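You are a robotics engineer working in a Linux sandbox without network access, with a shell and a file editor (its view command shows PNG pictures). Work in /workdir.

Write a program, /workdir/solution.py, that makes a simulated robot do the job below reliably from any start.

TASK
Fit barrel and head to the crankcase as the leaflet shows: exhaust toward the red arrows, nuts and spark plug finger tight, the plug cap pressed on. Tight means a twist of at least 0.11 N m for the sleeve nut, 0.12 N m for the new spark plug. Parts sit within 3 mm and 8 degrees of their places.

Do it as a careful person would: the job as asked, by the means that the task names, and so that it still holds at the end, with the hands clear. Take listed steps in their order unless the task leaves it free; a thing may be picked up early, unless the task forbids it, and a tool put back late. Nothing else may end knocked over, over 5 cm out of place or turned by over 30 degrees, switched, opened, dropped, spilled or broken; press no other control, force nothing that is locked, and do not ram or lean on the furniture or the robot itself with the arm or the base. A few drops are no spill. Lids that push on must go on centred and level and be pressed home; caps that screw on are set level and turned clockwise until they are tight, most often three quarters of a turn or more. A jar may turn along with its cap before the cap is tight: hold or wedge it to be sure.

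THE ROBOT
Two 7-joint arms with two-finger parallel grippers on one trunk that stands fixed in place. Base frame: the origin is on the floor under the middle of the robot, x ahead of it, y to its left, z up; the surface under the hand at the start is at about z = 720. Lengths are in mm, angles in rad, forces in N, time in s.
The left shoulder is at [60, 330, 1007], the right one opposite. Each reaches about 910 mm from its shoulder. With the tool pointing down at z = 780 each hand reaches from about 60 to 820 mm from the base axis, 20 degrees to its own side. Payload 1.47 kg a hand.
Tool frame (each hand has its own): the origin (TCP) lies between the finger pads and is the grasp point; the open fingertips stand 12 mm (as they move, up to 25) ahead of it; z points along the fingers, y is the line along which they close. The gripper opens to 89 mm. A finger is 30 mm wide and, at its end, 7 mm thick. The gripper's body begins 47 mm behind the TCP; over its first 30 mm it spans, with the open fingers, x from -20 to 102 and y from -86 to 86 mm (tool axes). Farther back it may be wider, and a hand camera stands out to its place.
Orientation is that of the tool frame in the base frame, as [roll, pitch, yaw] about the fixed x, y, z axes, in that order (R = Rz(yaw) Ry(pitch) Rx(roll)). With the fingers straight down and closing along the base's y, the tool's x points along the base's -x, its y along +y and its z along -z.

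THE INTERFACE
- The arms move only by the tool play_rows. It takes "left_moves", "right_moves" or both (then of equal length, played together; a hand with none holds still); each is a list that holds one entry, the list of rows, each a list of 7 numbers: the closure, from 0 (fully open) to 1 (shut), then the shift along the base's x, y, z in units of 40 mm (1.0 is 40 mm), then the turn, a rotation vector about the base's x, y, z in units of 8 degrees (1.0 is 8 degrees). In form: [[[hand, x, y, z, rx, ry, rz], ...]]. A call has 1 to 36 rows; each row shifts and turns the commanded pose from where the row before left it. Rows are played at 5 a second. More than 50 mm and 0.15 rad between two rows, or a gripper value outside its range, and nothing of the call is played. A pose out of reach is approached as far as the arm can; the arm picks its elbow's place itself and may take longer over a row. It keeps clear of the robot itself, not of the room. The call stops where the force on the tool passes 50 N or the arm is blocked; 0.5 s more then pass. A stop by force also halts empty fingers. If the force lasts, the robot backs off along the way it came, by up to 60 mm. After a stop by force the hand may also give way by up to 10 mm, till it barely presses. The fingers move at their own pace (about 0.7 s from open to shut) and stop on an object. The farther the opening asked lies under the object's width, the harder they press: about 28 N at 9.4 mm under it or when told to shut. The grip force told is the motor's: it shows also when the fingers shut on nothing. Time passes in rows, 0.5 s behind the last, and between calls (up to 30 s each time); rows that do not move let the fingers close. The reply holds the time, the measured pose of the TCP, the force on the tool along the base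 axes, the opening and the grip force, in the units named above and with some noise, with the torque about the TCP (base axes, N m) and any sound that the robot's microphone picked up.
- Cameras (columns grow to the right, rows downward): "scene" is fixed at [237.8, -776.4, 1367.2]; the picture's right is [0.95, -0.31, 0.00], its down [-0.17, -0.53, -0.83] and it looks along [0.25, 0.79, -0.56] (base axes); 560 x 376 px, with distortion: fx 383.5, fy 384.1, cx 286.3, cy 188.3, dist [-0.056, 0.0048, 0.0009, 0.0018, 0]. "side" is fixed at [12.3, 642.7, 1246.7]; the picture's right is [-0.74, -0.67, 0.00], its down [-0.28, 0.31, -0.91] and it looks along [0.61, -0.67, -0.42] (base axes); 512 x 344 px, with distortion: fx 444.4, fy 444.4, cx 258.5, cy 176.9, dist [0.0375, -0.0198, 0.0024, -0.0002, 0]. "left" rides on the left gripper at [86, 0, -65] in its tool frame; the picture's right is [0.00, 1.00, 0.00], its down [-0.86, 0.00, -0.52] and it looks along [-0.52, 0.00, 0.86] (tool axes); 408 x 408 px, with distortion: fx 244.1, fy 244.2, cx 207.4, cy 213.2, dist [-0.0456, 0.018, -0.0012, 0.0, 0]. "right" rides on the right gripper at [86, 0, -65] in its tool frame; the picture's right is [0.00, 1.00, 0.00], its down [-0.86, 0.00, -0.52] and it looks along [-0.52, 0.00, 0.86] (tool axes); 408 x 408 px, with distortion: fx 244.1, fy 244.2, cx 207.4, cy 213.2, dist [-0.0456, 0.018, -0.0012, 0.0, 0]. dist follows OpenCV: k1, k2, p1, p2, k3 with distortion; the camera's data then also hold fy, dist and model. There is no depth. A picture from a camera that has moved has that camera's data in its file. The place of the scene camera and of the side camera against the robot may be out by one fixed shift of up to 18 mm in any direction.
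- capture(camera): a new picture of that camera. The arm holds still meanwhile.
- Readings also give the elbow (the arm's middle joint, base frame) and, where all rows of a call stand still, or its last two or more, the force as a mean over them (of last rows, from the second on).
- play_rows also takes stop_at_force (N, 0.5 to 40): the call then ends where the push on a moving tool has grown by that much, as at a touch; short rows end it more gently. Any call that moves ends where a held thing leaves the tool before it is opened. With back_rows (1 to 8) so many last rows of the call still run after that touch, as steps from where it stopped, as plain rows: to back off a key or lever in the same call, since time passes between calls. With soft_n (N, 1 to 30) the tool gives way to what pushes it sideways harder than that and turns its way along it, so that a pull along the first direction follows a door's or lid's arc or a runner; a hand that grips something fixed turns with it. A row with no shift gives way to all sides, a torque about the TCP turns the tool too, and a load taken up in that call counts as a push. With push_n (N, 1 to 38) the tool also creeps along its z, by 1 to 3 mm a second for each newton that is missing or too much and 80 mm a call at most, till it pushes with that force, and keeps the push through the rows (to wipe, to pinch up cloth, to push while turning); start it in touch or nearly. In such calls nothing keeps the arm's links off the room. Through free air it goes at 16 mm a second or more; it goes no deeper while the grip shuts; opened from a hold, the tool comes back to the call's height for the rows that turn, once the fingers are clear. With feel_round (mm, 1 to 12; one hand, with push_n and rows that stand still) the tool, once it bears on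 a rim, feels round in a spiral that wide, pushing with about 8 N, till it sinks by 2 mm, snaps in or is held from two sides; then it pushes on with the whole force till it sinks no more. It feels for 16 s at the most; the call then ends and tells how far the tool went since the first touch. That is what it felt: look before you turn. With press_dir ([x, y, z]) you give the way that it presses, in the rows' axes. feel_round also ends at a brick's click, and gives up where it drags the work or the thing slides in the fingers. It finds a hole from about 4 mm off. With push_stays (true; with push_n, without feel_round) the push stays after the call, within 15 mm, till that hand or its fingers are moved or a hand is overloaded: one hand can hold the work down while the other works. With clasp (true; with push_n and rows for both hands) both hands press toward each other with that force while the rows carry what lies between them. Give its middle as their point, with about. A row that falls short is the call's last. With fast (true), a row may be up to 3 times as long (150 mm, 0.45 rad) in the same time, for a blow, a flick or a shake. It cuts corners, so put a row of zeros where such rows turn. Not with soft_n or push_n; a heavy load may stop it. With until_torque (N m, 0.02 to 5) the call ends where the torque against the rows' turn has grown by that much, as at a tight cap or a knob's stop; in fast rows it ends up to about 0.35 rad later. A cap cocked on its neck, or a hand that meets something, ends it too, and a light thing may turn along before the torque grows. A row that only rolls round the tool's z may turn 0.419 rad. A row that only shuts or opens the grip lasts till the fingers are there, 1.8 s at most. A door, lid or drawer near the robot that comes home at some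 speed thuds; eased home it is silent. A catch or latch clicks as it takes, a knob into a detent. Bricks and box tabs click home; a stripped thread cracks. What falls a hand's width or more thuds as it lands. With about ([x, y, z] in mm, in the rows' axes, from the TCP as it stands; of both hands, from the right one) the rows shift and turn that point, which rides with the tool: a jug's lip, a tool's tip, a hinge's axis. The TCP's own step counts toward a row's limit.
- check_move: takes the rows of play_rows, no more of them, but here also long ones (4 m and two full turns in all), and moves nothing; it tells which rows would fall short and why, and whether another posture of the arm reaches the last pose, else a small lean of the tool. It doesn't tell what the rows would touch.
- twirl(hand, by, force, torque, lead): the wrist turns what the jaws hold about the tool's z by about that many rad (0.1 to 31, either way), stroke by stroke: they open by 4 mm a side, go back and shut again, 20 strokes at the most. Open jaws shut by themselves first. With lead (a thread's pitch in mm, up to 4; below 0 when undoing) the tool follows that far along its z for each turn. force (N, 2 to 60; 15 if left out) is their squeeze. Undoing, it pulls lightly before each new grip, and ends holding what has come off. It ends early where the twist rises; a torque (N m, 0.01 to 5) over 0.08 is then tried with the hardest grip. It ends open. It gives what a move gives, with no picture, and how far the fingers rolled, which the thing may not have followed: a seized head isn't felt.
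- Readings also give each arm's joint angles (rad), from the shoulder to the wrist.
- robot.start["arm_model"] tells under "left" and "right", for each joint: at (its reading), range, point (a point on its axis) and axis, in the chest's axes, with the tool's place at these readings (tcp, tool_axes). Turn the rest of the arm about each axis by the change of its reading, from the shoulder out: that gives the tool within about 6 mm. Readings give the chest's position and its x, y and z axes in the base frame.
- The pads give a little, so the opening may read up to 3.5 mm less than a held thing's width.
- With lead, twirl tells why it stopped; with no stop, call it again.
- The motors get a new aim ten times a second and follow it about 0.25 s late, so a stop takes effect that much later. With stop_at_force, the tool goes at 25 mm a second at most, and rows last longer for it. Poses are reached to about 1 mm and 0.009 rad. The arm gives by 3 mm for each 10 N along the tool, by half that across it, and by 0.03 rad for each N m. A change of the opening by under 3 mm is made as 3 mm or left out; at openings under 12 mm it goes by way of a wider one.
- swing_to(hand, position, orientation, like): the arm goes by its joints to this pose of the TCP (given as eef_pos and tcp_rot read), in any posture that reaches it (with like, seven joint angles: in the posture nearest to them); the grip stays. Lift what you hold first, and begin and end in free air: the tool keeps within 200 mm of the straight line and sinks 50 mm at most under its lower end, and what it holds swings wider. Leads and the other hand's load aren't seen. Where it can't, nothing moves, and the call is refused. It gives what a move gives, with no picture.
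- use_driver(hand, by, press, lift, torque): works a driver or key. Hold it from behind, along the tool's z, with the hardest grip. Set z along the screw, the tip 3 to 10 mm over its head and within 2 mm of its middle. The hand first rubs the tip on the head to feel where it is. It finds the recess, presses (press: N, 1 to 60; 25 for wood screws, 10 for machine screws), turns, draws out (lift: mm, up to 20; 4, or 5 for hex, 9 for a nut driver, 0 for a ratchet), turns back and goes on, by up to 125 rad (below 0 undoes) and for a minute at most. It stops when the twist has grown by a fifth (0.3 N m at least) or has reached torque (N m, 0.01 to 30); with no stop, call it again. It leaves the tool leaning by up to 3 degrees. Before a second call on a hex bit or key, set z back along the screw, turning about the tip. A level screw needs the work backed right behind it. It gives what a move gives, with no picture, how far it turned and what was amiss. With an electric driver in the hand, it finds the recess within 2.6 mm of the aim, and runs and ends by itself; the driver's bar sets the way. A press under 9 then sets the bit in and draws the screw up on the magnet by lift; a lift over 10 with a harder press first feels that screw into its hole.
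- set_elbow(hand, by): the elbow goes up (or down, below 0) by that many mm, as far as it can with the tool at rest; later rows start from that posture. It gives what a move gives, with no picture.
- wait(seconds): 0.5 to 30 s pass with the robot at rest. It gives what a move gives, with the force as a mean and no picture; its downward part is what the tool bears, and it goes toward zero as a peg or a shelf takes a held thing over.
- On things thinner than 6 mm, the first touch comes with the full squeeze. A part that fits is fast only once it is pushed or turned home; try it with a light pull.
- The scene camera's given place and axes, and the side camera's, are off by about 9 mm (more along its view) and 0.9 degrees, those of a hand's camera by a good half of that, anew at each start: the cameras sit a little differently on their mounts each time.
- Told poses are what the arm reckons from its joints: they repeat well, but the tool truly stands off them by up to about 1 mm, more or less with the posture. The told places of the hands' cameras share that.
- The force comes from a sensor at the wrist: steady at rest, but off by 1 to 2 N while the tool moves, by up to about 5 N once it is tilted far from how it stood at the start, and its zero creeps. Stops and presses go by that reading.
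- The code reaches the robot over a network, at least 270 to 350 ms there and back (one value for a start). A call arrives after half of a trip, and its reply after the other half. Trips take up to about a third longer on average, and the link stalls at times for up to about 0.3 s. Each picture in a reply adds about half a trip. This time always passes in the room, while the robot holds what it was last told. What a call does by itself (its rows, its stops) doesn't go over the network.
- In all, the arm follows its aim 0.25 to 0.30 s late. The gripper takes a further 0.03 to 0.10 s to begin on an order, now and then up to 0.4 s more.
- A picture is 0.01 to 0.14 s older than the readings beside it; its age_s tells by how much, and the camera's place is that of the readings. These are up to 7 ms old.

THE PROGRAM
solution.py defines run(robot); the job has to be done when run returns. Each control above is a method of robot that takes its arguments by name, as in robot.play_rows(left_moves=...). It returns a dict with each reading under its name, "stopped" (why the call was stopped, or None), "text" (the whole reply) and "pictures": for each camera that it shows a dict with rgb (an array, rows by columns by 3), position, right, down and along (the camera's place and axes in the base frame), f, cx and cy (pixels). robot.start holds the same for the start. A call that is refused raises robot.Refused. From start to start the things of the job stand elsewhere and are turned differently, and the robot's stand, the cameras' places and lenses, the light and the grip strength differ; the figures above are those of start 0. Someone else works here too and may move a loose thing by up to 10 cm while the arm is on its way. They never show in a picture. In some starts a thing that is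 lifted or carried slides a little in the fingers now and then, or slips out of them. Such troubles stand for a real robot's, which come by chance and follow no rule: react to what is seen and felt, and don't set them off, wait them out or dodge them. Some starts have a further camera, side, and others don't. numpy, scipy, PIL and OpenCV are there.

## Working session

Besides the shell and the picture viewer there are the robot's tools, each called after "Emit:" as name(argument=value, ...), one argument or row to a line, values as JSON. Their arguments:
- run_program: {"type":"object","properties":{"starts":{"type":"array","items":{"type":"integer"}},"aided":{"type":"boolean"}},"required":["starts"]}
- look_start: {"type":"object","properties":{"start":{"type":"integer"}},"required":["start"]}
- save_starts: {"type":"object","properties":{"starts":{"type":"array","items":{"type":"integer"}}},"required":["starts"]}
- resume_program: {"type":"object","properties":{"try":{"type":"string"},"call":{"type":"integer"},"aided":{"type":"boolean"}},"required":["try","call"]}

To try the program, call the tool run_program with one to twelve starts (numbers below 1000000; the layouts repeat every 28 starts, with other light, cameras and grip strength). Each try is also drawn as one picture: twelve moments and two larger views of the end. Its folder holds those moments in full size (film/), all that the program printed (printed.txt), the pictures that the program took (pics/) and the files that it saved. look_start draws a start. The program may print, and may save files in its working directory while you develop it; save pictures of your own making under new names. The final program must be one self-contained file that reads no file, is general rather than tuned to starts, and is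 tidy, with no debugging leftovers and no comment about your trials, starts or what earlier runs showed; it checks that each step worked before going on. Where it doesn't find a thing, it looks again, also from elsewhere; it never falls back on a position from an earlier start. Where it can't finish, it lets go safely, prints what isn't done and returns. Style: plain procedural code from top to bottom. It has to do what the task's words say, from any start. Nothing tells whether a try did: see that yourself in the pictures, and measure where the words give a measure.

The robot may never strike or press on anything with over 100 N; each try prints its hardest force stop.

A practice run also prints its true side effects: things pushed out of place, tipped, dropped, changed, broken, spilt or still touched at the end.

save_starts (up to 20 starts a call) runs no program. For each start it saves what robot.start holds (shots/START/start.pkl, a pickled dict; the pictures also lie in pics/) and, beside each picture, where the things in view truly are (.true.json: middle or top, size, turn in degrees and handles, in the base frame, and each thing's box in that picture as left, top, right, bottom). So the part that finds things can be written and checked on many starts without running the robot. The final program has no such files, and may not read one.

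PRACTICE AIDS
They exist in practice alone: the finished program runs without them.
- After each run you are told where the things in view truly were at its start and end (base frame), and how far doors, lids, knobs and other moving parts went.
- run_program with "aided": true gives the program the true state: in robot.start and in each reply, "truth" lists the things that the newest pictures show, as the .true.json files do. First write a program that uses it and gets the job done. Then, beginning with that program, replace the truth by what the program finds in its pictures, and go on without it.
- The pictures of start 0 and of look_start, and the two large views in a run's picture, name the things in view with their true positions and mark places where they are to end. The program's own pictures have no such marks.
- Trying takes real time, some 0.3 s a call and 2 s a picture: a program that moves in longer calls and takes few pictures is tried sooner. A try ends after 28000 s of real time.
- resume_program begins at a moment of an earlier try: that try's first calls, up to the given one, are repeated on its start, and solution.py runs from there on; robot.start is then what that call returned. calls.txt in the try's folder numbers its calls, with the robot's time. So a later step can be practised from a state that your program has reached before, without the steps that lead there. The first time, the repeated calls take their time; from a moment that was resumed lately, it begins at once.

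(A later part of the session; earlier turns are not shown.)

Emit:
run_program(
  starts=[1422,1423,1424,1425,1427,1400,1404,1405,1406,1408,1414,1416],
)

```text
start 1422: the program ran to its end; ended at 1983 s after 988 calls; force stops 0; side effects: none; picture: runs/046_start1422/film.png
truly, at the start (base frame, mm): base gasket middle [663.0, 110.0, 745.0], turned -90.0 degrees; cylinder barrel middle [526.0, 105.0, 773.0], turned -90.0 degrees; head gasket middle [663.0, 225.0, 745.0], turned -90.0 degrees; finned head middle [552.0, 220.0, 751.0], turned -100.0 degrees; washer middle [663.0, -235.0, 743.0], turned -90.0 degrees; washer middle [663.0, -285.0, 743.0], turned -90.0 degrees; washer middle [663.0, -335.0, 743.0], turned -90.0 degrees; washer middle [663.0, -385.0, 743.0], turned -90.0 degrees; sleeve nut middle [528.0, -337.0, 739.0], turned -40.0 degrees; sleeve nut middle [447.0, 17.0, 739.0], turned -146.0 degrees; sleeve nut middle [694.0, -297.0, 739.0], turned -64.0 degrees; sleeve nut middle [500.0, -376.0, 739.0], turned -74.0 degrees; new spark plug middle [430.0, -117.0, 742.0], turned 131.0 degrees; plug cap middle [493.0, -416.0, 742.0], turned -84.0 degrees
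truly, at the end (base frame, mm): base gasket middle [593.0, -75.0, 829.0], turned -90.0 degrees; cylinder barrel middle [581.0, -75.0, 860.0], turned -90.0 degrees; head gasket middle [593.0, -75.0, 902.0], turned -90.0 degrees; finned head middle [594.0, -75.0, 922.0], turned -90.0 degrees; washer middle [566.0, -101.0, 918.0], turned -48.0 degrees; washer middle [566.0, -48.0, 918.0], turned -22.0 degrees; washer middle [620.0, -48.0, 918.0], turned -36.0 degrees; washer middle [620.0, -102.0, 918.0], turned -19.0 degrees; sleeve nut middle [620.0, -48.0, 936.0], turned 109.0 degrees; sleeve nut middle [566.0, -48.0, 936.0], turned 93.0 degrees; sleeve nut middle [566.0, -102.0, 936.0], turned 109.0 degrees; sleeve nut middle [620.0, -102.0, 936.0], turned -161.0 degrees; new spark plug middle [594.0, -75.0, 962.0], turned 115.0 degrees; plug cap middle [594.0, -75.0, 990.0], turned -135.0 degrees
the base gasket is not where it was
the head is not where it was
the cap is not where it was

start 1423: the program ran to its end; ended at 2021 s after 1070 calls; force stops 0; side effects: none; picture: runs/046_start1423/film.png
truly, at the start (base frame, mm): base gasket middle [563.0, 110.0, 745.0], turned -90.0 degrees; cylinder barrel middle [381.0, 111.0, 773.0], turned -49.0 degrees; head gasket middle [563.0, 225.0, 745.0], turned -90.0 degrees; finned head middle [449.0, 287.0, 751.0], turned 75.0 degrees; washer middle [563.0, -235.0, 743.0], turned -90.0 degrees; washer middle [563.0, -285.0, 743.0], turned -90.0 degrees; washer middle [563.0, -335.0, 743.0], turned -90.0 degrees; washer middle [563.0, -385.0, 743.0], turned -90.0 degrees; sleeve nut middle [619.0, -354.0, 739.0], turned 7.0 degrees; sleeve nut middle [596.0, -68.0, 739.0], turned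 43.0 degrees; sleeve nut middle [393.0, -422.0, 739.0], turned -173.0 degrees; sleeve nut middle [379.0, -225.0, 739.0], turned 128.0 degrees; new spark plug middle [609.0, -26.0, 742.0], turned -26.0 degrees; plug cap middle [623.0, -248.0, 742.0], turned 126.0 degrees; leaflet middle [727.0, 126.0, 995.0], turned -91.0 degrees; crankcase middle [493.0, -75.0, 835.0], turned -90.0 degrees
truly, at the end (base frame, mm): base gasket middle [493.0, -75.0, 829.0], turned -90.0 degrees; cylinder barrel middle [480.0, -75.0, 860.0], turned -90.0 degrees; head gasket middle [493.0, -75.0, 902.0], turned -90.0 degrees; finned head middle [494.0, -75.0, 922.0], turned 90.0 degrees; washer middle [520.0, -102.0, 918.0], turned 31.0 degrees; washer middle [466.0, -48.0, 918.0], turned -137.0 degrees; washer middle [465.0, -102.0, 918.0], turned 13.0 degrees; washer middle [520.0, -48.0, 918.0], turned -76.0 degrees; sleeve nut middle [466.0, -102.0, 936.0], turned -142.0 degrees; sleeve nut middle [520.0, -48.0, 936.0], turned -130.0 degrees; sleeve nut middle [520.0, -102.0, 936.0], turned -46.0 degrees; sleeve nut middle [466.0, -48.0, 936.0], turned -129.0 degrees; new spark plug middle [494.0, -75.0, 962.0], turned -130.0 degrees; plug cap middle [494.0, -75.0, 990.0], turned -146.0 degrees; old engine middle [686.0, 644.0, 852.0], turned -90.0 degrees; spark plug middle [641.0, 451.0, 926.0], turned -90.0 degrees
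swing_to was refused: it found no way there; nothing moved

start 1424: the program ran to its end; ended at 1903 s after 985 calls; force stops 0; side effects: none; picture: runs/046_start1424/film.png
truly, at the start (base frame, mm): base gasket middle [613.0, 160.0, 745.0], turned -90.0 degrees; cylinder barrel middle [425.0, 155.0, 773.0], turned -90.0 degrees; head gasket middle [613.0, 275.0, 745.0], turned -90.0 degrees; finned head middle [434.0, 320.0, 751.0], turned 176.0 degrees; washer middle [613.0, -185.0, 743.0], turned -90.0 degrees; washer middle [613.0, -235.0, 743.0], turned -90.0 degrees; washer middle [613.0, -285.0, 743.0], turned -90.0 degrees; washer middle [613.0, -335.0, 743.0], turned -90.0 degrees; sleeve nut middle [483.0, -179.0, 739.0], turned 30.0 degrees; sleeve nut middle [439.0, -130.0, 739.0], turned -145.0 degrees; sleeve nut middle [672.0, -22.0, 739.0], turned 20.0 degrees; sleeve nut middle [460.0, -388.0, 739.0], turned 20.0 degrees; new spark plug middle [510.0, -307.0, 742.0], turned -128.0 degrees; plug cap middle [384.0, -94.0, 742.0], turned -47.0 degrees; crankcase middle [543.0, -25.0, 835.0], turned -90.0 degrees; engine board middle [513.0, -25.0, 734.0], turned -90.0 degrees
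truly, at the end (base frame, mm): base gasket middle [544.0, -26.0, 829.0], turned -90.0 degrees; cylinder barrel middle [531.0, -26.0, 860.0], turned -91.0 degrees; head gasket middle [543.0, -26.0, 902.0], turned -91.0 degrees; finned head middle [543.0, -25.0, 922.0], turned 89.0 degrees; sleeve nut middle [516.0, -53.0, 936.0], turned -130.0 degrees; sleeve nut middle [570.0, -53.0, 936.0], turned 108.0 degrees; sleeve nut middle [571.0, 1.0, 936.0], turned 114.0 degrees; sleeve nut middle [517.0, 1.0, 936.0], turned 103.0 degrees; new spark plug middle [543.0, -25.0, 962.0], turned 106.0 degrees; plug cap middle [543.0, -25.0, 990.0], turned 107.0 degrees
swing_to was refused: it found no way there; nothing moved

start 1425: the program ran to its end; ended at 1883 s after 994 calls; force stops 0; side effects: none; picture: runs/046_start1425/film.png
truly, at the start (base frame, mm): base gasket middle [563.0, 210.0, 745.0], turned -90.0 degrees; cylinder barrel middle [432.0, 253.0, 773.0], turned -2.0 degrees; head gasket middle [563.0, 325.0, 745.0], turned -90.0 degrees; finned head middle [432.0, 387.0, 751.0], turned 159.0 degrees; washer middle [563.0, -135.0, 743.0], turned -90.0 degrees; washer middle [563.0, -185.0, 743.0], turned -90.0 degrees; washer middle [563.0, -235.0, 743.0], turned -90.0 degrees; washer middle [563.0, -285.0, 743.0], turned -90.0 degrees; sleeve nut middle [492.0, 152.0, 739.0], turned 21.0 degrees; sleeve nut middle [553.0, -374.0, 727.0], turned 75.0 degrees; sleeve nut middle [363.0, -59.0, 739.0], turned 160.0 degrees; sleeve nut middle [389.0, -284.0, 739.0], turned 78.0 degrees; new spark plug middle [336.0, 10.0, 742.0], turned 30.0 degrees; plug cap middle [514.0, -169.0, 742.0], turned 82.0 degrees; crankcase middle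 [493.0, 25.0, 835.0], turned -90.0 degrees; leaflet middle [742.0, 215.0, 995.0], turned -90.0 degrees
truly, at the end (base frame, mm): base gasket middle [493.0, 25.0, 829.0], turned -90.0 degrees; cylinder barrel middle [480.0, 25.0, 860.0], turned -90.0 degrees; head gasket middle [493.0, 25.0, 902.0], turned -90.0 degrees; finned head middle [493.0, 25.0, 922.0], turned 90.0 degrees; washer middle [520.0, 52.0, 918.0], turned -76.0 degrees; washer middle [520.0, -2.0, 918.0], turned -30.0 degrees; washer middle [466.0, -1.0, 918.0], turned -6.0 degrees; washer middle [466.0, 52.0, 918.0], turned -31.0 degrees; sleeve nut middle [466.0, 52.0, 936.0], turned 107.0 degrees; sleeve nut middle [466.0, -2.0, 936.0], turned -117.0 degrees; sleeve nut middle [520.0, 52.0, 936.0], turned 111.0 degrees; sleeve nut middle [520.0, -2.0, 936.0], turned 107.0 degrees; new spark plug middle [493.0, 25.0, 962.0], turned 124.0 degrees; plug cap middle [493.0, 25.0, 990.0], turned 131.0 degrees; spark plug middle [641.0, 551.0, 926.0], turned -90.0 degrees; clutch cover middle [456.0, -667.0, 740.0], turned -90.0 degrees

start 1427: the program ran to its end; ended at 2211 s after 1196 calls; force stops 0; side effects: none; picture: runs/046_start1427/film.png
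truly, at the start (base frame, mm): base gasket middle [663.0, 10.0, 745.0], turned -90.0 degrees; cylinder barrel middle [466.0, 13.0, 773.0], turned 12.0 degrees; head gasket middle [663.0, 125.0, 745.0], turned -90.0 degrees; finned head middle [539.0, 193.0, 751.0], turned 14.0 degrees; washer middle [663.0, -335.0, 743.0], turned -90.0 degrees; washer middle [663.0, -385.0, 743.0], turned -90.0 degrees; washer middle [663.0, -435.0, 743.0], turned -90.0 degrees; washer middle [663.0, -485.0, 743.0], turned -90.0 degrees; sleeve nut middle [690.0, -298.0, 739.0], turned 156.0 degrees; sleeve nut middle [534.0, -550.0, 739.0], turned -157.0 degrees; sleeve nut middle [618.0, -314.0, 739.0], turned 27.0 degrees; sleeve nut middle [647.0, -534.0, 739.0], turned 25.0 degrees; new spark plug middle [573.0, -326.0, 742.0], turned 58.0 degrees; plug cap middle [571.0, -384.0, 742.0], turned -48.0 degrees; crankcase middle [593.0, -175.0, 835.0], turned -90.0 degrees; leaflet middle [830.0, 21.0, 995.0], turned -89.0 degrees
truly, at the end (base frame, mm): base gasket middle [593.0, -175.0, 829.0], turned -90.0 degrees; cylinder barrel middle [581.0, -175.0, 860.0], turned -90.0 degrees; head gasket middle [594.0, -174.0, 902.0], turned -90.0 degrees; finned head middle [594.0, -174.0, 922.0], turned -90.0 degrees; washer middle [621.0, -202.0, 918.0], turned -89.0 degrees; washer middle [567.0, -148.0, 918.0], turned -92.0 degrees; washer middle [567.0, -202.0, 918.0], turned -90.0 degrees; washer middle [620.0, -148.0, 918.0], turned -19.0 degrees; sleeve nut middle [621.0, -148.0, 936.0], turned 141.0 degrees; sleeve nut middle [567.0, -148.0, 936.0], turned 76.0 degrees; sleeve nut middle [567.0, -202.0, 936.0], turned -62.0 degrees; sleeve nut middle [621.0, -202.0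, 936.0], turned 135.0 degrees; new spark plug middle [594.0, -174.0, 962.0], turned 180.0 degrees; plug cap middle [594.0, -174.0, 990.0], turned 78.0 degrees
the plug is not where it was
the plug is not where it was
the plug is not where it was
the plug is not where it was
the plug is not where it was

start 1400: the program ran to its end; ended at 1886 s after 990 calls; force stops 0; side effects: none; picture: runs/046_start1400/film.png
truly, at the start (base frame, mm): base gasket middle [613.0, 160.0, 745.0], turned -90.0 degrees; cylinder barrel middle [404.0, 154.0, 773.0], turned -66.0 degrees; head gasket middle [613.0, 275.0, 745.0], turned -90.0 degrees; finned head middle [493.0, 290.0, 751.0], turned -90.0 degrees; washer middle [613.0, -185.0, 743.0], turned -90.0 degrees; washer middle [613.0, -235.0, 743.0], turned -90.0 degrees; washer middle [613.0, -285.0, 743.0], turned -90.0 degrees; washer middle [613.0, -335.0, 743.0], turned -90.0 degrees; sleeve nut middle [389.0, -192.0, 739.0], turned -153.0 degrees; sleeve nut middle [516.0, -165.0, 739.0], turned -55.0 degrees; sleeve nut middle [528.0, -404.0, 739.0], turned 65.0 degrees; sleeve nut middle [641.0, -124.0, 739.0], turned -85.0 degrees; new spark plug middle [646.0, 70.0, 742.0], turned 164.0 degrees; plug cap middle [419.0, 38.0, 742.0], turned -164.0 degrees; leaflet middle [785.0, 177.0, 995.0], turned -91.0 degrees; crankcase middle [543.0, -25.0, 835.0], turned -90.0 degrees
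truly, at the end (base frame, mm): base gasket middle [542.0, -25.0, 829.0], turned -91.0 degrees; cylinder barrel middle [530.0, -25.0, 860.0], turned -90.0 degrees; head gasket middle [543.0, -25.0, 902.0], turned -90.0 degrees; finned head middle [543.0, -25.0, 922.0], turned -90.0 degrees; washer middle [570.0, -52.0, 918.0], turned -19.0 degrees; washer middle [516.0, -52.0, 918.0], turned -5.0 degrees; washer middle [516.0, 2.0, 918.0], turned -42.0 degrees; washer middle [570.0, 2.0, 918.0], turned -17.0 degrees; sleeve nut middle [516.0, -52.0, 936.0], turned 109.0 degrees; sleeve nut middle [570.0, -52.0, 936.0], turned 141.0 degrees; sleeve nut middle [516.0, 2.0, 936.0], turned 100.0 degrees; sleeve nut middle [570.0, 2.0, 936.0], turned 109.0 degrees; new spark plug middle [543.0, -25.0, 962.0], turned -113.0 degrees; plug cap middle [543.0, -25.0, 990.0], turned -108.0 degrees
the left hand did not get where it was sent (stopped in row 3 (left hand): the held thing left the tool; the commanded pose is now the measured one)

start 1404: the program ran to its end; ended at 2504 s after 1157 calls; force stops 0; side effects: none; picture: runs/046_start1404/film.png
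truly, at the start (base frame, mm): base gasket middle [763.0, 210.0, 745.0], turned -90.0 degrees; cylinder barrel middle [553.0, 157.0, 773.0], turned 4.0 degrees; head gasket middle [763.0, 325.0, 745.0], turned -90.0 degrees; finned head middle [601.0, 364.0, 751.0], turned -16.0 degrees; washer middle [763.0, -185.0, 743.0], turned -90.0 degrees; washer middle [763.0, -235.0, 743.0], turned -90.0 degrees; washer middle [763.0, -285.0, 743.0], turned -90.0 degrees; sleeve nut middle [575.0, -314.0, 739.0], turned -31.0 degrees; sleeve nut middle [571.0, -140.0, 739.0], turned 20.0 degrees; sleeve nut middle [838.0, -187.0, 734.0], turned 0.0 degrees; sleeve nut middle [667.0, -129.0, 739.0], turned 146.0 degrees; new spark plug middle [558.0, 35.0, 742.0], turned -153.0 degrees; plug cap middle [690.0, -250.0, 742.0], turned 59.0 degrees; clutch cover middle [656.0, -667.0, 740.0], turned -90.0 degrees
truly, at the end (base frame, mm): base gasket middle [694.0, 24.0, 829.0], turned -89.0 degrees; cylinder barrel middle [681.0, 24.0, 860.0], turned -91.0 degrees; head gasket middle [694.0, 24.0, 902.0], turned -89.0 degrees; finned head middle [694.0, 25.0, 922.0], turned -90.0 degrees; washer middle [721.0, -3.0, 918.0], turned -120.0 degrees; washer middle [667.0, 51.0, 918.0], turned -104.0 degrees; washer middle [666.0, -2.0, 918.0], turned -64.0 degrees; washer middle [721.0, 51.0, 918.0], turned -90.0 degrees; sleeve nut middle [721.0, -3.0, 936.0], turned 141.0 degrees; sleeve nut middle [667.0, 52.0, 936.0], turned 142.0 degrees; sleeve nut middle [667.0, -2.0, 936.0], turned 124.0 degrees; sleeve nut middle [721.0, 51.0, 936.0], turned -141.0 degrees; new spark plug middle [694.0, 25.0, 962.0], turned -135.0 degrees; plug cap middle [694.0, 25.0, 990.0],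 turned -177.0 degrees

start 1405: the program ran to its end; ended at 2102 s after 1094 calls; force stops 0; side effects: none; picture: runs/046_start1405/film.png
truly, at the start (base frame, mm): base gasket middle [613.0, 260.0, 745.0], turned -90.0 degrees; cylinder barrel middle [410.0, 251.0, 773.0], turned -70.0 degrees; head gasket middle [613.0, 375.0, 745.0], turned -90.0 degrees; finned head middle [413.0, 422.0, 751.0], turned 149.0 degrees; washer middle [613.0, -85.0, 743.0], turned -90.0 degrees; washer middle [613.0, -135.0, 743.0], turned -90.0 degrees; washer middle [613.0, -185.0, 743.0], turned -90.0 degrees; washer middle [613.0, -235.0, 743.0], turned -90.0 degrees; sleeve nut middle [465.0, -147.0, 739.0], turned 110.0 degrees; sleeve nut middle [671.0, 50.0, 739.0], turned 16.0 degrees; sleeve nut middle [664.0, -153.0, 739.0], turned -171.0 degrees; sleeve nut middle [429.0, 62.0, 739.0], turned -5.0 degrees; new spark plug middle [575.0, -65.0, 742.0], turned -34.0 degrees; plug cap middle [558.0, -285.0, 742.0], turned -131.0 degrees; crankcase middle [543.0, 75.0, 835.0], turned -90.0 degrees; engine board middle [513.0, 75.0, 734.0], turned -90.0 degrees
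truly, at the end (base frame, mm): base gasket middle [542.0, 75.0, 829.0], turned -90.0 degrees; cylinder barrel middle [530.0, 75.0, 860.0], turned -90.0 degrees; head gasket middle [543.0, 75.0, 902.0], turned -90.0 degrees; finned head middle [542.0, 75.0, 922.0], turned 89.0 degrees; sleeve nut middle [465.0, -147.0, 739.0], turned 95.0 degrees; sleeve nut middle [570.0, 48.0, 936.0], turned 126.0 degrees; sleeve nut middle [516.0, 102.0, 936.0], turned 151.0 degrees; sleeve nut middle [570.0, 102.0, 936.0], turned -130.0 degrees; new spark plug middle [575.0, -65.0, 742.0], turned -34.0 degrees; plug cap middle [556.0, -283.0, 742.0], turned 140.0 degrees
the fingers did not get hold of the nut
the fingers did not get hold of the nut
the fingers did not get hold of the nut
the fingers did not get hold of the nut
the fingers did not get hold of the nut
the fingers did not get hold of the nut
the fingers did not get hold of the nut
the fingers did not get hold of the nut
the fingers did not get hold of the nut
the fingers did not get hold of the nut
the fingers did not get hold of the nut
the fingers did not get hold of the nut
Stopped: the nut could not be fitted. Not done: nut, plug, cap.

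start 1406: the program ran to its end; ended at 1825 s after 970 calls; force stops 0; side effects: none; picture: runs/046_start1406/film.png
truly, at the start (base frame, mm): base gasket middle [563.0, 210.0, 745.0], turned -90.0 degrees; cylinder barrel middle [372.0, 201.0, 773.0], turned 113.0 degrees; head gasket middle [563.0, 325.0, 745.0], turned -90.0 degrees; finned head middle [381.0, 382.0, 751.0], turned 73.0 degrees; washer middle [563.0, -135.0, 743.0], turned -90.0 degrees; washer middle [563.0, -185.0, 743.0], turned -90.0 degrees; washer middle [563.0, -235.0, 743.0], turned -90.0 degrees; washer middle [563.0, -285.0, 743.0], turned -90.0 degrees; sleeve nut middle [432.0, -294.0, 739.0], turned 164.0 degrees; sleeve nut middle [338.0, -203.0, 739.0], turned -154.0 degrees; sleeve nut middle [348.0, -45.0, 739.0], turned 91.0 degrees; sleeve nut middle [368.0, -97.0, 739.0], turned 103.0 degrees; new spark plug middle [453.0, -328.0, 742.0], turned 49.0 degrees; plug cap middle [550.0, -363.0, 742.0], turned -91.0 degrees; crankcase middle [493.0, 25.0, 835.0], turned -90.0 degrees; leaflet middle [726.0, 217.0, 995.0], turned -91.0 degrees
truly, at the end (base frame, mm): cylinder barrel middle [481.0, 25.0, 860.0], turned -90.0 degrees; head gasket middle [493.0, 25.0, 902.0], turned -89.0 degrees; finned head middle [493.0, 25.0, 922.0], turned 90.0 degrees; washer middle [520.0, -2.0, 918.0], turned 27.0 degrees; washer middle [466.0, 52.0, 918.0], turned 11.0 degrees; washer middle [466.0, -2.0, 918.0], turned -137.0 degrees; washer middle [520.0, 52.0, 918.0], turned 40.0 degrees; sleeve nut middle [520.0, 52.0, 936.0], turned 114.0 degrees; sleeve nut middle [466.0, -2.0, 936.0], turned 108.0 degrees; sleeve nut middle [520.0, -2.0, 936.0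], turned -115.0 degrees; sleeve nut middle [466.0, 52.0, 936.0], turned 110.0 degrees; new spark plug middle [493.0, 25.0, 962.0], turned 119.0 degrees; plug cap middle [493.0, 25.0, 990.0], turned 126.0 degrees; spark plug middle [641.0, 551.0, 926.0], turned -90.0 degrees; clutch cover middle [456.0, -667.0, 740.0], turned -90.0 degrees
the barrel is not where it was

start 1408: the program ran to its end; ended at 1886 s after 986 calls; force stops 0; side effects: none; picture: runs/046_start1408/film.png
truly, at the start (base frame, mm): base gasket middle [563.0, 210.0, 745.0], turned -90.0 degrees; cylinder barrel middle [425.0, 205.0, 773.0], turned -90.0 degrees; head gasket middle [563.0, 325.0, 745.0], turned -90.0 degrees; finned head middle [384.0, 379.0, 751.0], turned 58.0 degrees; washer middle [563.0, -135.0, 743.0], turned -90.0 degrees; washer middle [563.0, -185.0, 743.0], turned -90.0 degrees; washer middle [563.0, -235.0, 743.0], turned -90.0 degrees; washer middle [563.0, -285.0, 743.0], turned -90.0 degrees; sleeve nut middle [363.0, -113.0, 739.0], turned 129.0 degrees; sleeve nut middle [501.0, -242.0, 739.0], turned 16.0 degrees; sleeve nut middle [330.0, -157.0, 739.0], turned 129.0 degrees; sleeve nut middle [465.0, -241.0, 739.0], turned 54.0 degrees; new spark plug middle [448.0, -351.0, 742.0], turned -140.0 degrees; plug cap middle [496.0, -161.0, 742.0], turned 106.0 degrees; crankcase middle [493.0, 25.0, 835.0], turned -90.0 degrees; leaflet middle [742.0, 215.0, 995.0], turned -90.0 degrees
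truly, at the end (base frame, mm): base gasket middle [492.0, 25.0, 829.0], turned -90.0 degrees; cylinder barrel middle [480.0, 25.0, 860.0], turned -91.0 degrees; head gasket middle [492.0, 25.0, 902.0], turned -90.0 degrees; finned head middle [493.0, 25.0, 922.0], turned 90.0 degrees; washer middle [519.0, -3.0, 918.0], turned -97.0 degrees; washer middle [465.0, -2.0, 918.0], turned -67.0 degrees; washer middle [465.0, 52.0, 918.0], turned -68.0 degrees; washer middle [519.0, 51.0, 918.0], turned -6.0 degrees; sleeve nut middle [465.0, 52.0, 936.0], turned 111.0 degrees; sleeve nut middle [519.0, 52.0, 936.0], turned 114.0 degrees; sleeve nut middle [465.0, -2.0, 936.0], turned -116.0 degrees; sleeve nut middle [519.0, -2.0, 936.0], turned 108.0 degrees; new spark plug middle [493.0, 25.0, 962.0], turned 123.0 degrees; plug cap middle [493.0, 25.0, 990.0], turned 131.0 degrees; spark plug middle [641.0, 551.0, 926.0], turned -90.0 degrees; clutch cover middle [456.0, -667.0, 740.0], turned -90.0 degrees

start 1414: the program ran to its end; ended at 2018 s after 1064 calls; force stops 0; side effects: none; picture: runs/046_start1414/film.png
truly, at the start (base frame, mm): base gasket middle [613.0, 260.0, 745.0], turned -90.0 degrees; cylinder barrel middle [408.0, 265.0, 773.0], turned 74.0 degrees; head gasket middle [613.0, 375.0, 745.0], turned -90.0 degrees; finned head middle [511.0, 422.0, 751.0], turned -176.0 degrees; washer middle [613.0, -85.0, 743.0], turned -90.0 degrees; washer middle [613.0, -135.0, 743.0], turned -90.0 degrees; washer middle [613.0, -185.0, 743.0], turned -90.0 degrees; washer middle [613.0, -235.0, 743.0], turned -90.0 degrees; sleeve nut middle [552.0, -196.0, 739.0], turned -79.0 degrees; sleeve nut middle [484.0, -151.0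, 739.0], turned 90.0 degrees; sleeve nut middle [696.0, -31.0, 727.0], turned -22.0 degrees; sleeve nut middle [641.0, -278.0, 739.0], turned 64.0 degrees; new spark plug middle [611.0, -326.0, 731.0], turned -91.0 degrees; plug cap middle [565.0, -269.0, 742.0], turned 62.0 degrees; crankcase middle [543.0, 75.0, 835.0], turned -90.0 degrees
truly, at the end (base frame, mm): cylinder barrel middle [531.0, 75.0, 860.0], turned -90.0 degrees; head gasket middle [544.0, 74.0, 902.0], turned -90.0 degrees; finned head middle [544.0, 75.0, 922.0], turned 90.0 degrees; washer middle [517.0, 102.0, 918.0], turned -6.0 degrees; washer middle [516.0, 48.0, 918.0], turned -20.0 degrees; washer middle [571.0, 47.0, 918.0], turned -19.0 degrees; washer middle [571.0, 102.0, 918.0], turned -35.0 degrees; sleeve nut middle [571.0, 102.0, 936.0], turned -131.0 degrees; sleeve nut middle [571.0, 48.0, 936.0], turned 124.0 degrees; sleeve nut middle [517.0, 48.0, 936.0], turned 47.0 degrees; sleeve nut middle [517.0, 102.0, 936.0], turned 123.0 degrees; new spark plug middle [544.0, 75.0, 962.0], turned 74.0 degrees; plug cap middle [544.0, 75.0, 990.0], turned 123.0 degrees; clutch cover middle [506.0, -617.0, 740.0], turned -90.0 degrees
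the plug is not where it was

start 1416: the program ran to its end; ended at 1658 s after 855 calls; force stops 0; side effects: none; picture: runs/046_start1416/film.png
truly, at the start (base frame, mm): base gasket middle [563.0, 210.0, 745.0], turned -90.0 degrees; cylinder barrel middle [426.0, 205.0, 773.0], turned -90.0 degrees; head gasket middle [563.0, 325.0, 745.0], turned -90.0 degrees; finned head middle [423.0, 368.0, 751.0], turned -84.0 degrees; washer middle [563.0, -135.0, 743.0], turned -90.0 degrees; washer middle [563.0, -185.0, 743.0], turned -90.0 degrees; washer middle [563.0, -235.0, 743.0], turned -90.0 degrees; washer middle [563.0, -285.0, 743.0], turned -90.0 degrees; sleeve nut middle [605.0, -111.0, 739.0], turned -89.0 degrees; sleeve nut middle [456.0, -300.0, 739.0], turned 3.0 degrees; sleeve nut middle [497.0, -358.0, 739.0], turned 156.0 degrees; sleeve nut middle [639.0, -230.0, 734.0], turned 0.0 degrees; new spark plug middle [339.0, -51.0, 742.0], turned 88.0 degrees; plug cap middle [392.0, -38.0, 742.0], turned -8.0 degrees; crankcase middle [493.0, 25.0, 835.0], turned -90.0 degrees; engine board middle [463.0, 25.0, 734.0], turned -90.0 degrees
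truly, at the end (base frame, mm): base gasket middle [493.0, 25.0, 829.0], turned -90.0 degrees; cylinder barrel middle [481.0, 25.0, 860.0], turned -90.0 degrees; head gasket middle [493.0, 24.0, 902.0], turned -91.0 degrees; finned head middle [493.0, 25.0, 922.0], turned -91.0 degrees; washer middle [466.0, -2.0, 918.0], turned -93.0 degrees; washer middle [467.0, 52.0, 918.0], turned -96.0 degrees; washer middle [520.0, 52.0, 918.0], turned -113.0 degrees; washer middle [520.0, -3.0, 918.0], turned -89.0 degrees; sleeve nut middle [520.0, 52.0, 936.0], turned 118.0 degrees; sleeve nut middle [520.0, -2.0, 936.0], turned 106.0 degrees; sleeve nut middle [466.0, 52.0, 936.0], turned 112.0 degrees; sleeve nut middle [466.0, -2.0, 936.0], turned 94.0 degrees; new spark plug middle [493.0, 24.0, 962.0], turned 121.0 degrees; plug cap middle [493.0, 24.0, 990.0], turned 99.0 degrees; clutch cover middle [456.0, -667.0, 740.0], turned -90.0 degrees; spark plug middle [641.0, 551.0, 926.0], turned -90.0 degrees
```

```bash
cd /workdir; ls runs | tail -15; cat runs/046_start1405/printed.txt | head -80; ls runs/046_start1405 runs/046_start1405/pics | head -100
```

```text
045_start1135
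045_start1139
045_start1140
046_start1400
046_start1404
046_start1405
046_start1406
046_start1408
046_start1414
046_start1416
046_start1422
046_start1423
046_start1424
046_start1425
046_start1427
the fingers did not get hold of the nut
the fingers did not get hold of the nut
the fingers did not get hold of the nut
the fingers did not get hold of the nut
the fingers did not get hold of the nut
the fingers did not get hold of the nut
the fingers did not get hold of the nut
the fingers did not get hold of the nut
the fingers did not get hold of the nut
the fingers did not get hold of the nut
the fingers did not get hold of the nut
the fingers did not get hold of the nut
Stopped: the nut could not be fitted. Not done: nut, plug, cap.
runs/046_start1405:
calls.txt
film
film.png
pics
printed.txt
solution.py

runs/046_start1405/pics:
000_left.json
000_left.png
000_right.json
000_right.png
000_scene.json
000_scene.png
000_side.json
000_side.png
001_scene.json
001_scene.png
002_right.json
002_right.png
003_left.json
003_left.png
004_side.json
004_side.png
008_left.json
008_left.png
013_left.json
013_left.png
021_right.json
021_right.png
025_right.json
025_right.png
031_right.json
031_right.png
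033_right.json
033_right.png
037_right.json
037_right.png
040_right.json
040_right.png
042_right.json
042_right.png
045_right.json
045_right.png
047_right.json
047_right.png
053_left.json
053_left.png
060_left.json
060_left.png
066_left.json
066_left.png
080_left.json
080_left.png
087_left.json
087_left.png
089_left.json
089_left.png
092_left.json
092_left.png
096_left.json
096_left.png
1001_right.json
1001_right.png
1008_right.json
1008_right.png
1022_right.json
1022_right.png
1025_right.json
1025_right.png
1029_right.json
1029_right.png
1031_right.json
1031_right.png
1033_right.json
1033_right.png
1038_left.json
1038_left.png
103_left.json
103_left.png
1043_right.json
1043_right.png
1050_right.json
1050_right.png
1061_left.json
1061_left.png
1063_left.json
1063_left.png
1066_left.json
1066_left.png
1068_left.json
1068_left.png
1070_left.json
1070_left.png
1072_left.json
1072_left.png
1078_right.json
1078_right.png
107_left.json
```

View /workdir/runs/046_start1405/film.png

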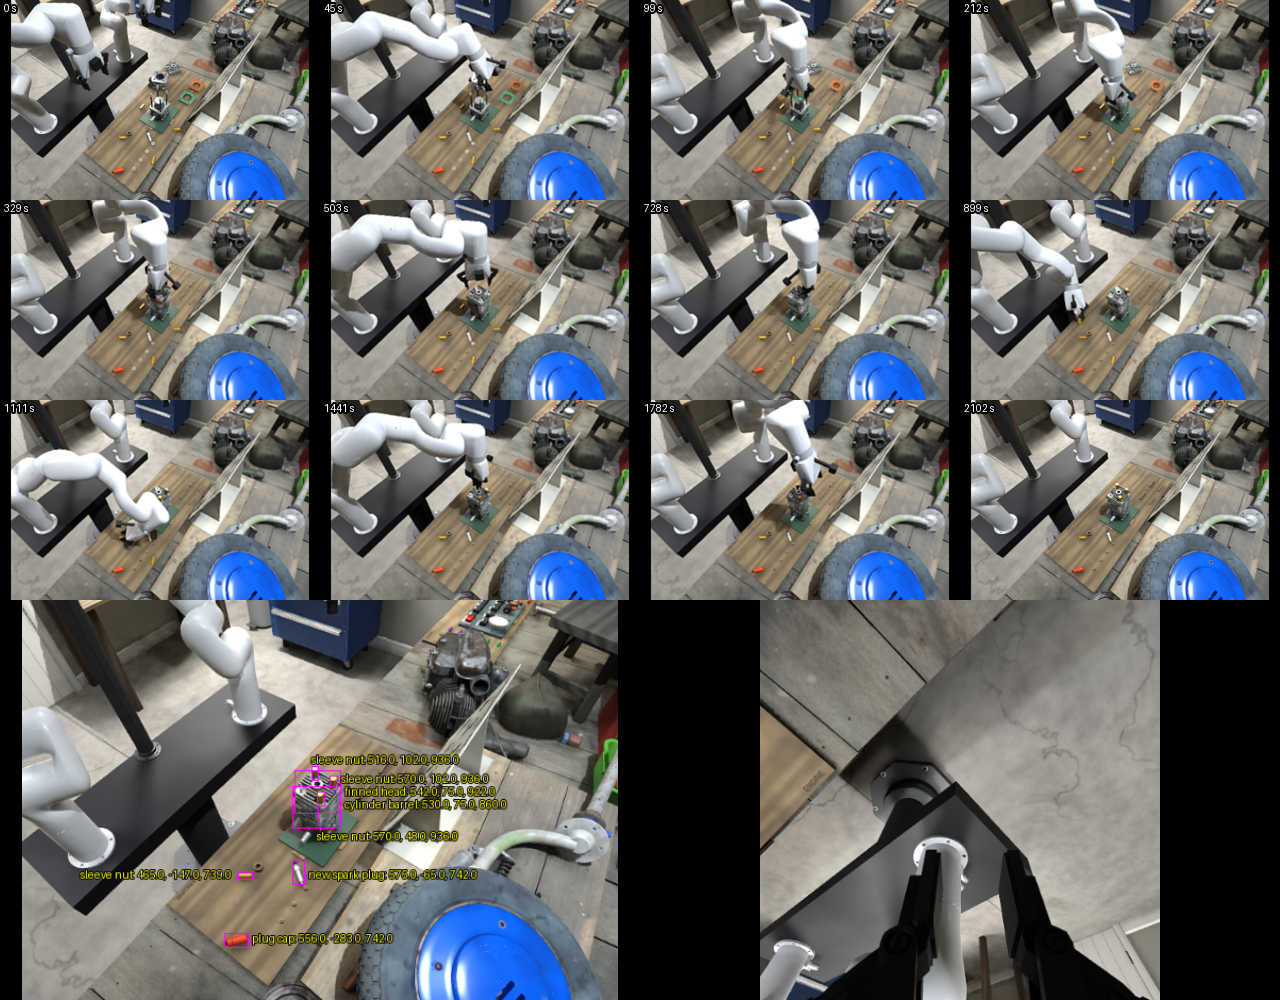

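```bash
cd /workdir; wc -l runs/046_start1405/calls.txt; tail -130 runs/046_start1405/calls.txt | cut -c1-200; ls runs/046_start1405/pics | grep png | sort -n | tail -40 | tr '\n' ' '
```

```text
1094 runs/046_start1405/calls.txt
965 1860.3 s swing_to
966 1860.7 s capture
967 1863.8 s swing_to
968 1864.1 s capture
969 1867.1 s swing_to
970 1869.0 s swing_to
971 1871.5 s swing_to
972 1873.2 s swing_to
973 1873.6 s capture
974 1875.9 s swing_to
975 1879.1 s swing_to
976 1881.7 s swing_to
977 1882.2 s capture
978 1884.3 s play_rows
979 1885.4 s play_rows
980 1887.2 s swing_to
981 1891.6 s swing_to
982 1893.4 s swing_to
983 1894.6 s play_rows
984 1895.0 s capture
985 1896.4 s play_rows
986 1897.5 s play_rows
987 1898.8 s play_rows
988 1901.8 s play_rows
989 1903.5 s play_rows
990 1904.8 s play_rows
991 1906.0 s play_rows
992 1907.5 s play_rows
993 1911.9 s swing_to
994 1915.2 s swing_to
995 1915.5 s capture
996 1920.2 s swing_to
997 1920.6 s capture
998 1924.5 s swing_to
999 1926.1 s swing_to
1000 1926.5 s capture
1001 1929.2 s swing_to
1002 1929.5 s capture
1003 1933.2 s swing_to
1004 1933.6 s capture
1005 1939.4 s swing_to
1006 1939.8 s capture
1007 1942.2 s swing_to
1008 1944.1 s swing_to
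1009 1945.9 s swing_to
1010 1948.3 s swing_to
1011 1950.1 s play_rows
1012 1950.5 s capture
1013 1952.7 s play_rows
1014 1953.8 s play_rows
1015 1956.5 s swing_to
1016 1959.4 s swing_to
1017 1962.0 s swing_to
1018 1964.0 s play_rows
1019 1964.5 s capture
1020 1965.8 s play_rows
1021 1967.1 s play_rows
1022 1970.3 s play_rows
1023 1971.9 s play_rows
1024 1973.2 s play_rows
1025 1974.4 s play_rows
1026 1975.9 s play_rows
1027 1977.2 s play_rows
1028 1979.2 s swing_to
1029 1982.7 s swing_to
1030 1984.9 s swing_to
1031 1987.6 s play_rows
1032 1988.1 s capture
1033 1991.2 s swing_to
1034 1991.5 s capture
1035 1993.5 s play_rows
1036 1994.7 s swing_to
1037 1996.0 s swing_to
1038 1996.3 s capture
1039 1999.7 s swing_to
1040 2000.1 s capture
1041 2002.9 s swing_to
1042 2003.3 s capture
1043 2009.0 s swing_to
1044 2009.3 s capture
1045 2014.4 s swing_to
1046 2014.8 s capture
1047 2016.9 s play_rows
1048 2018.0 s play_rows
1049 2020.2 s swing_to
1050 2023.0 s swing_to
1051 2024.9 s swing_to
1052 2026.2 s play_rows
1053 2026.6 s capture
1054 2027.9 s play_rows
1055 2029.0 s play_rows
1056 2030.5 s play_rows
1057 2033.3 s play_rows
1058 2034.9 s play_rows
1059 2036.3 s play_rows
1060 2037.4 s play_rows
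1061 2038.9 s play_rows
1062 2040.3 s play_rows
1063 2041.9 s swing_to
1064 2044.7 s swing_to
1065 2046.0 s swing_to
1066 2047.7 s play_rows
1067 2048.0 s capture
1068 2050.7 s swing_to
1069 2051.1 s capture
1070 2054.0 s swing_to
1071 2054.3 s capture
1072 2059.4 s swing_to
1073 2059.8 s capture
1074 2063.4 s swing_to
1075 2063.8 s capture
1076 2067.0 s swing_to
1077 2069.1 s swing_to
1078 2069.5 s capture
1079 2074.5 s swing_to
1080 2074.8 s capture
1081 2077.2 s play_rows
1082 2078.3 s play_rows
1083 2080.4 s swing_to
1084 2084.9 s swing_to
1085 2086.9 s swing_to
1086 2088.2 s play_rows
1087 2088.5 s capture
1088 2089.8 s play_rows
1089 2091.1 s play_rows
1090 2093.9 s play_rows
1091 2095.5 s play_rows
1092 2096.8 s play_rows
1093 2097.9 s play_rows
1094 2102.1 s swing_to
983_left.png 985_left.png 990_left.png 992_left.png 994_left.png 996_left.png 1001_right.png 1008_right.png 1022_right.png 1025_right.png 1029_right.png 1031_right.png 1033_right.png 1038_left.png 1043_right.png 1050_right.png 1061_left.png 1063_left.png 1066_left.png 1068_left.png 1070_left.png 1072_left.png 1078_right.png 1085_right.png 1099_right.png 1101_right.png 1105_right.png 1107_right.png 1109_right.png 1111_right.png 1113_right.png 1120_right.png 1134_right.png 1136_right.png 1138_right.png 1140_right.png 1142_right.png 1145_right.png 1147_right.png 1155_right.png 
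```

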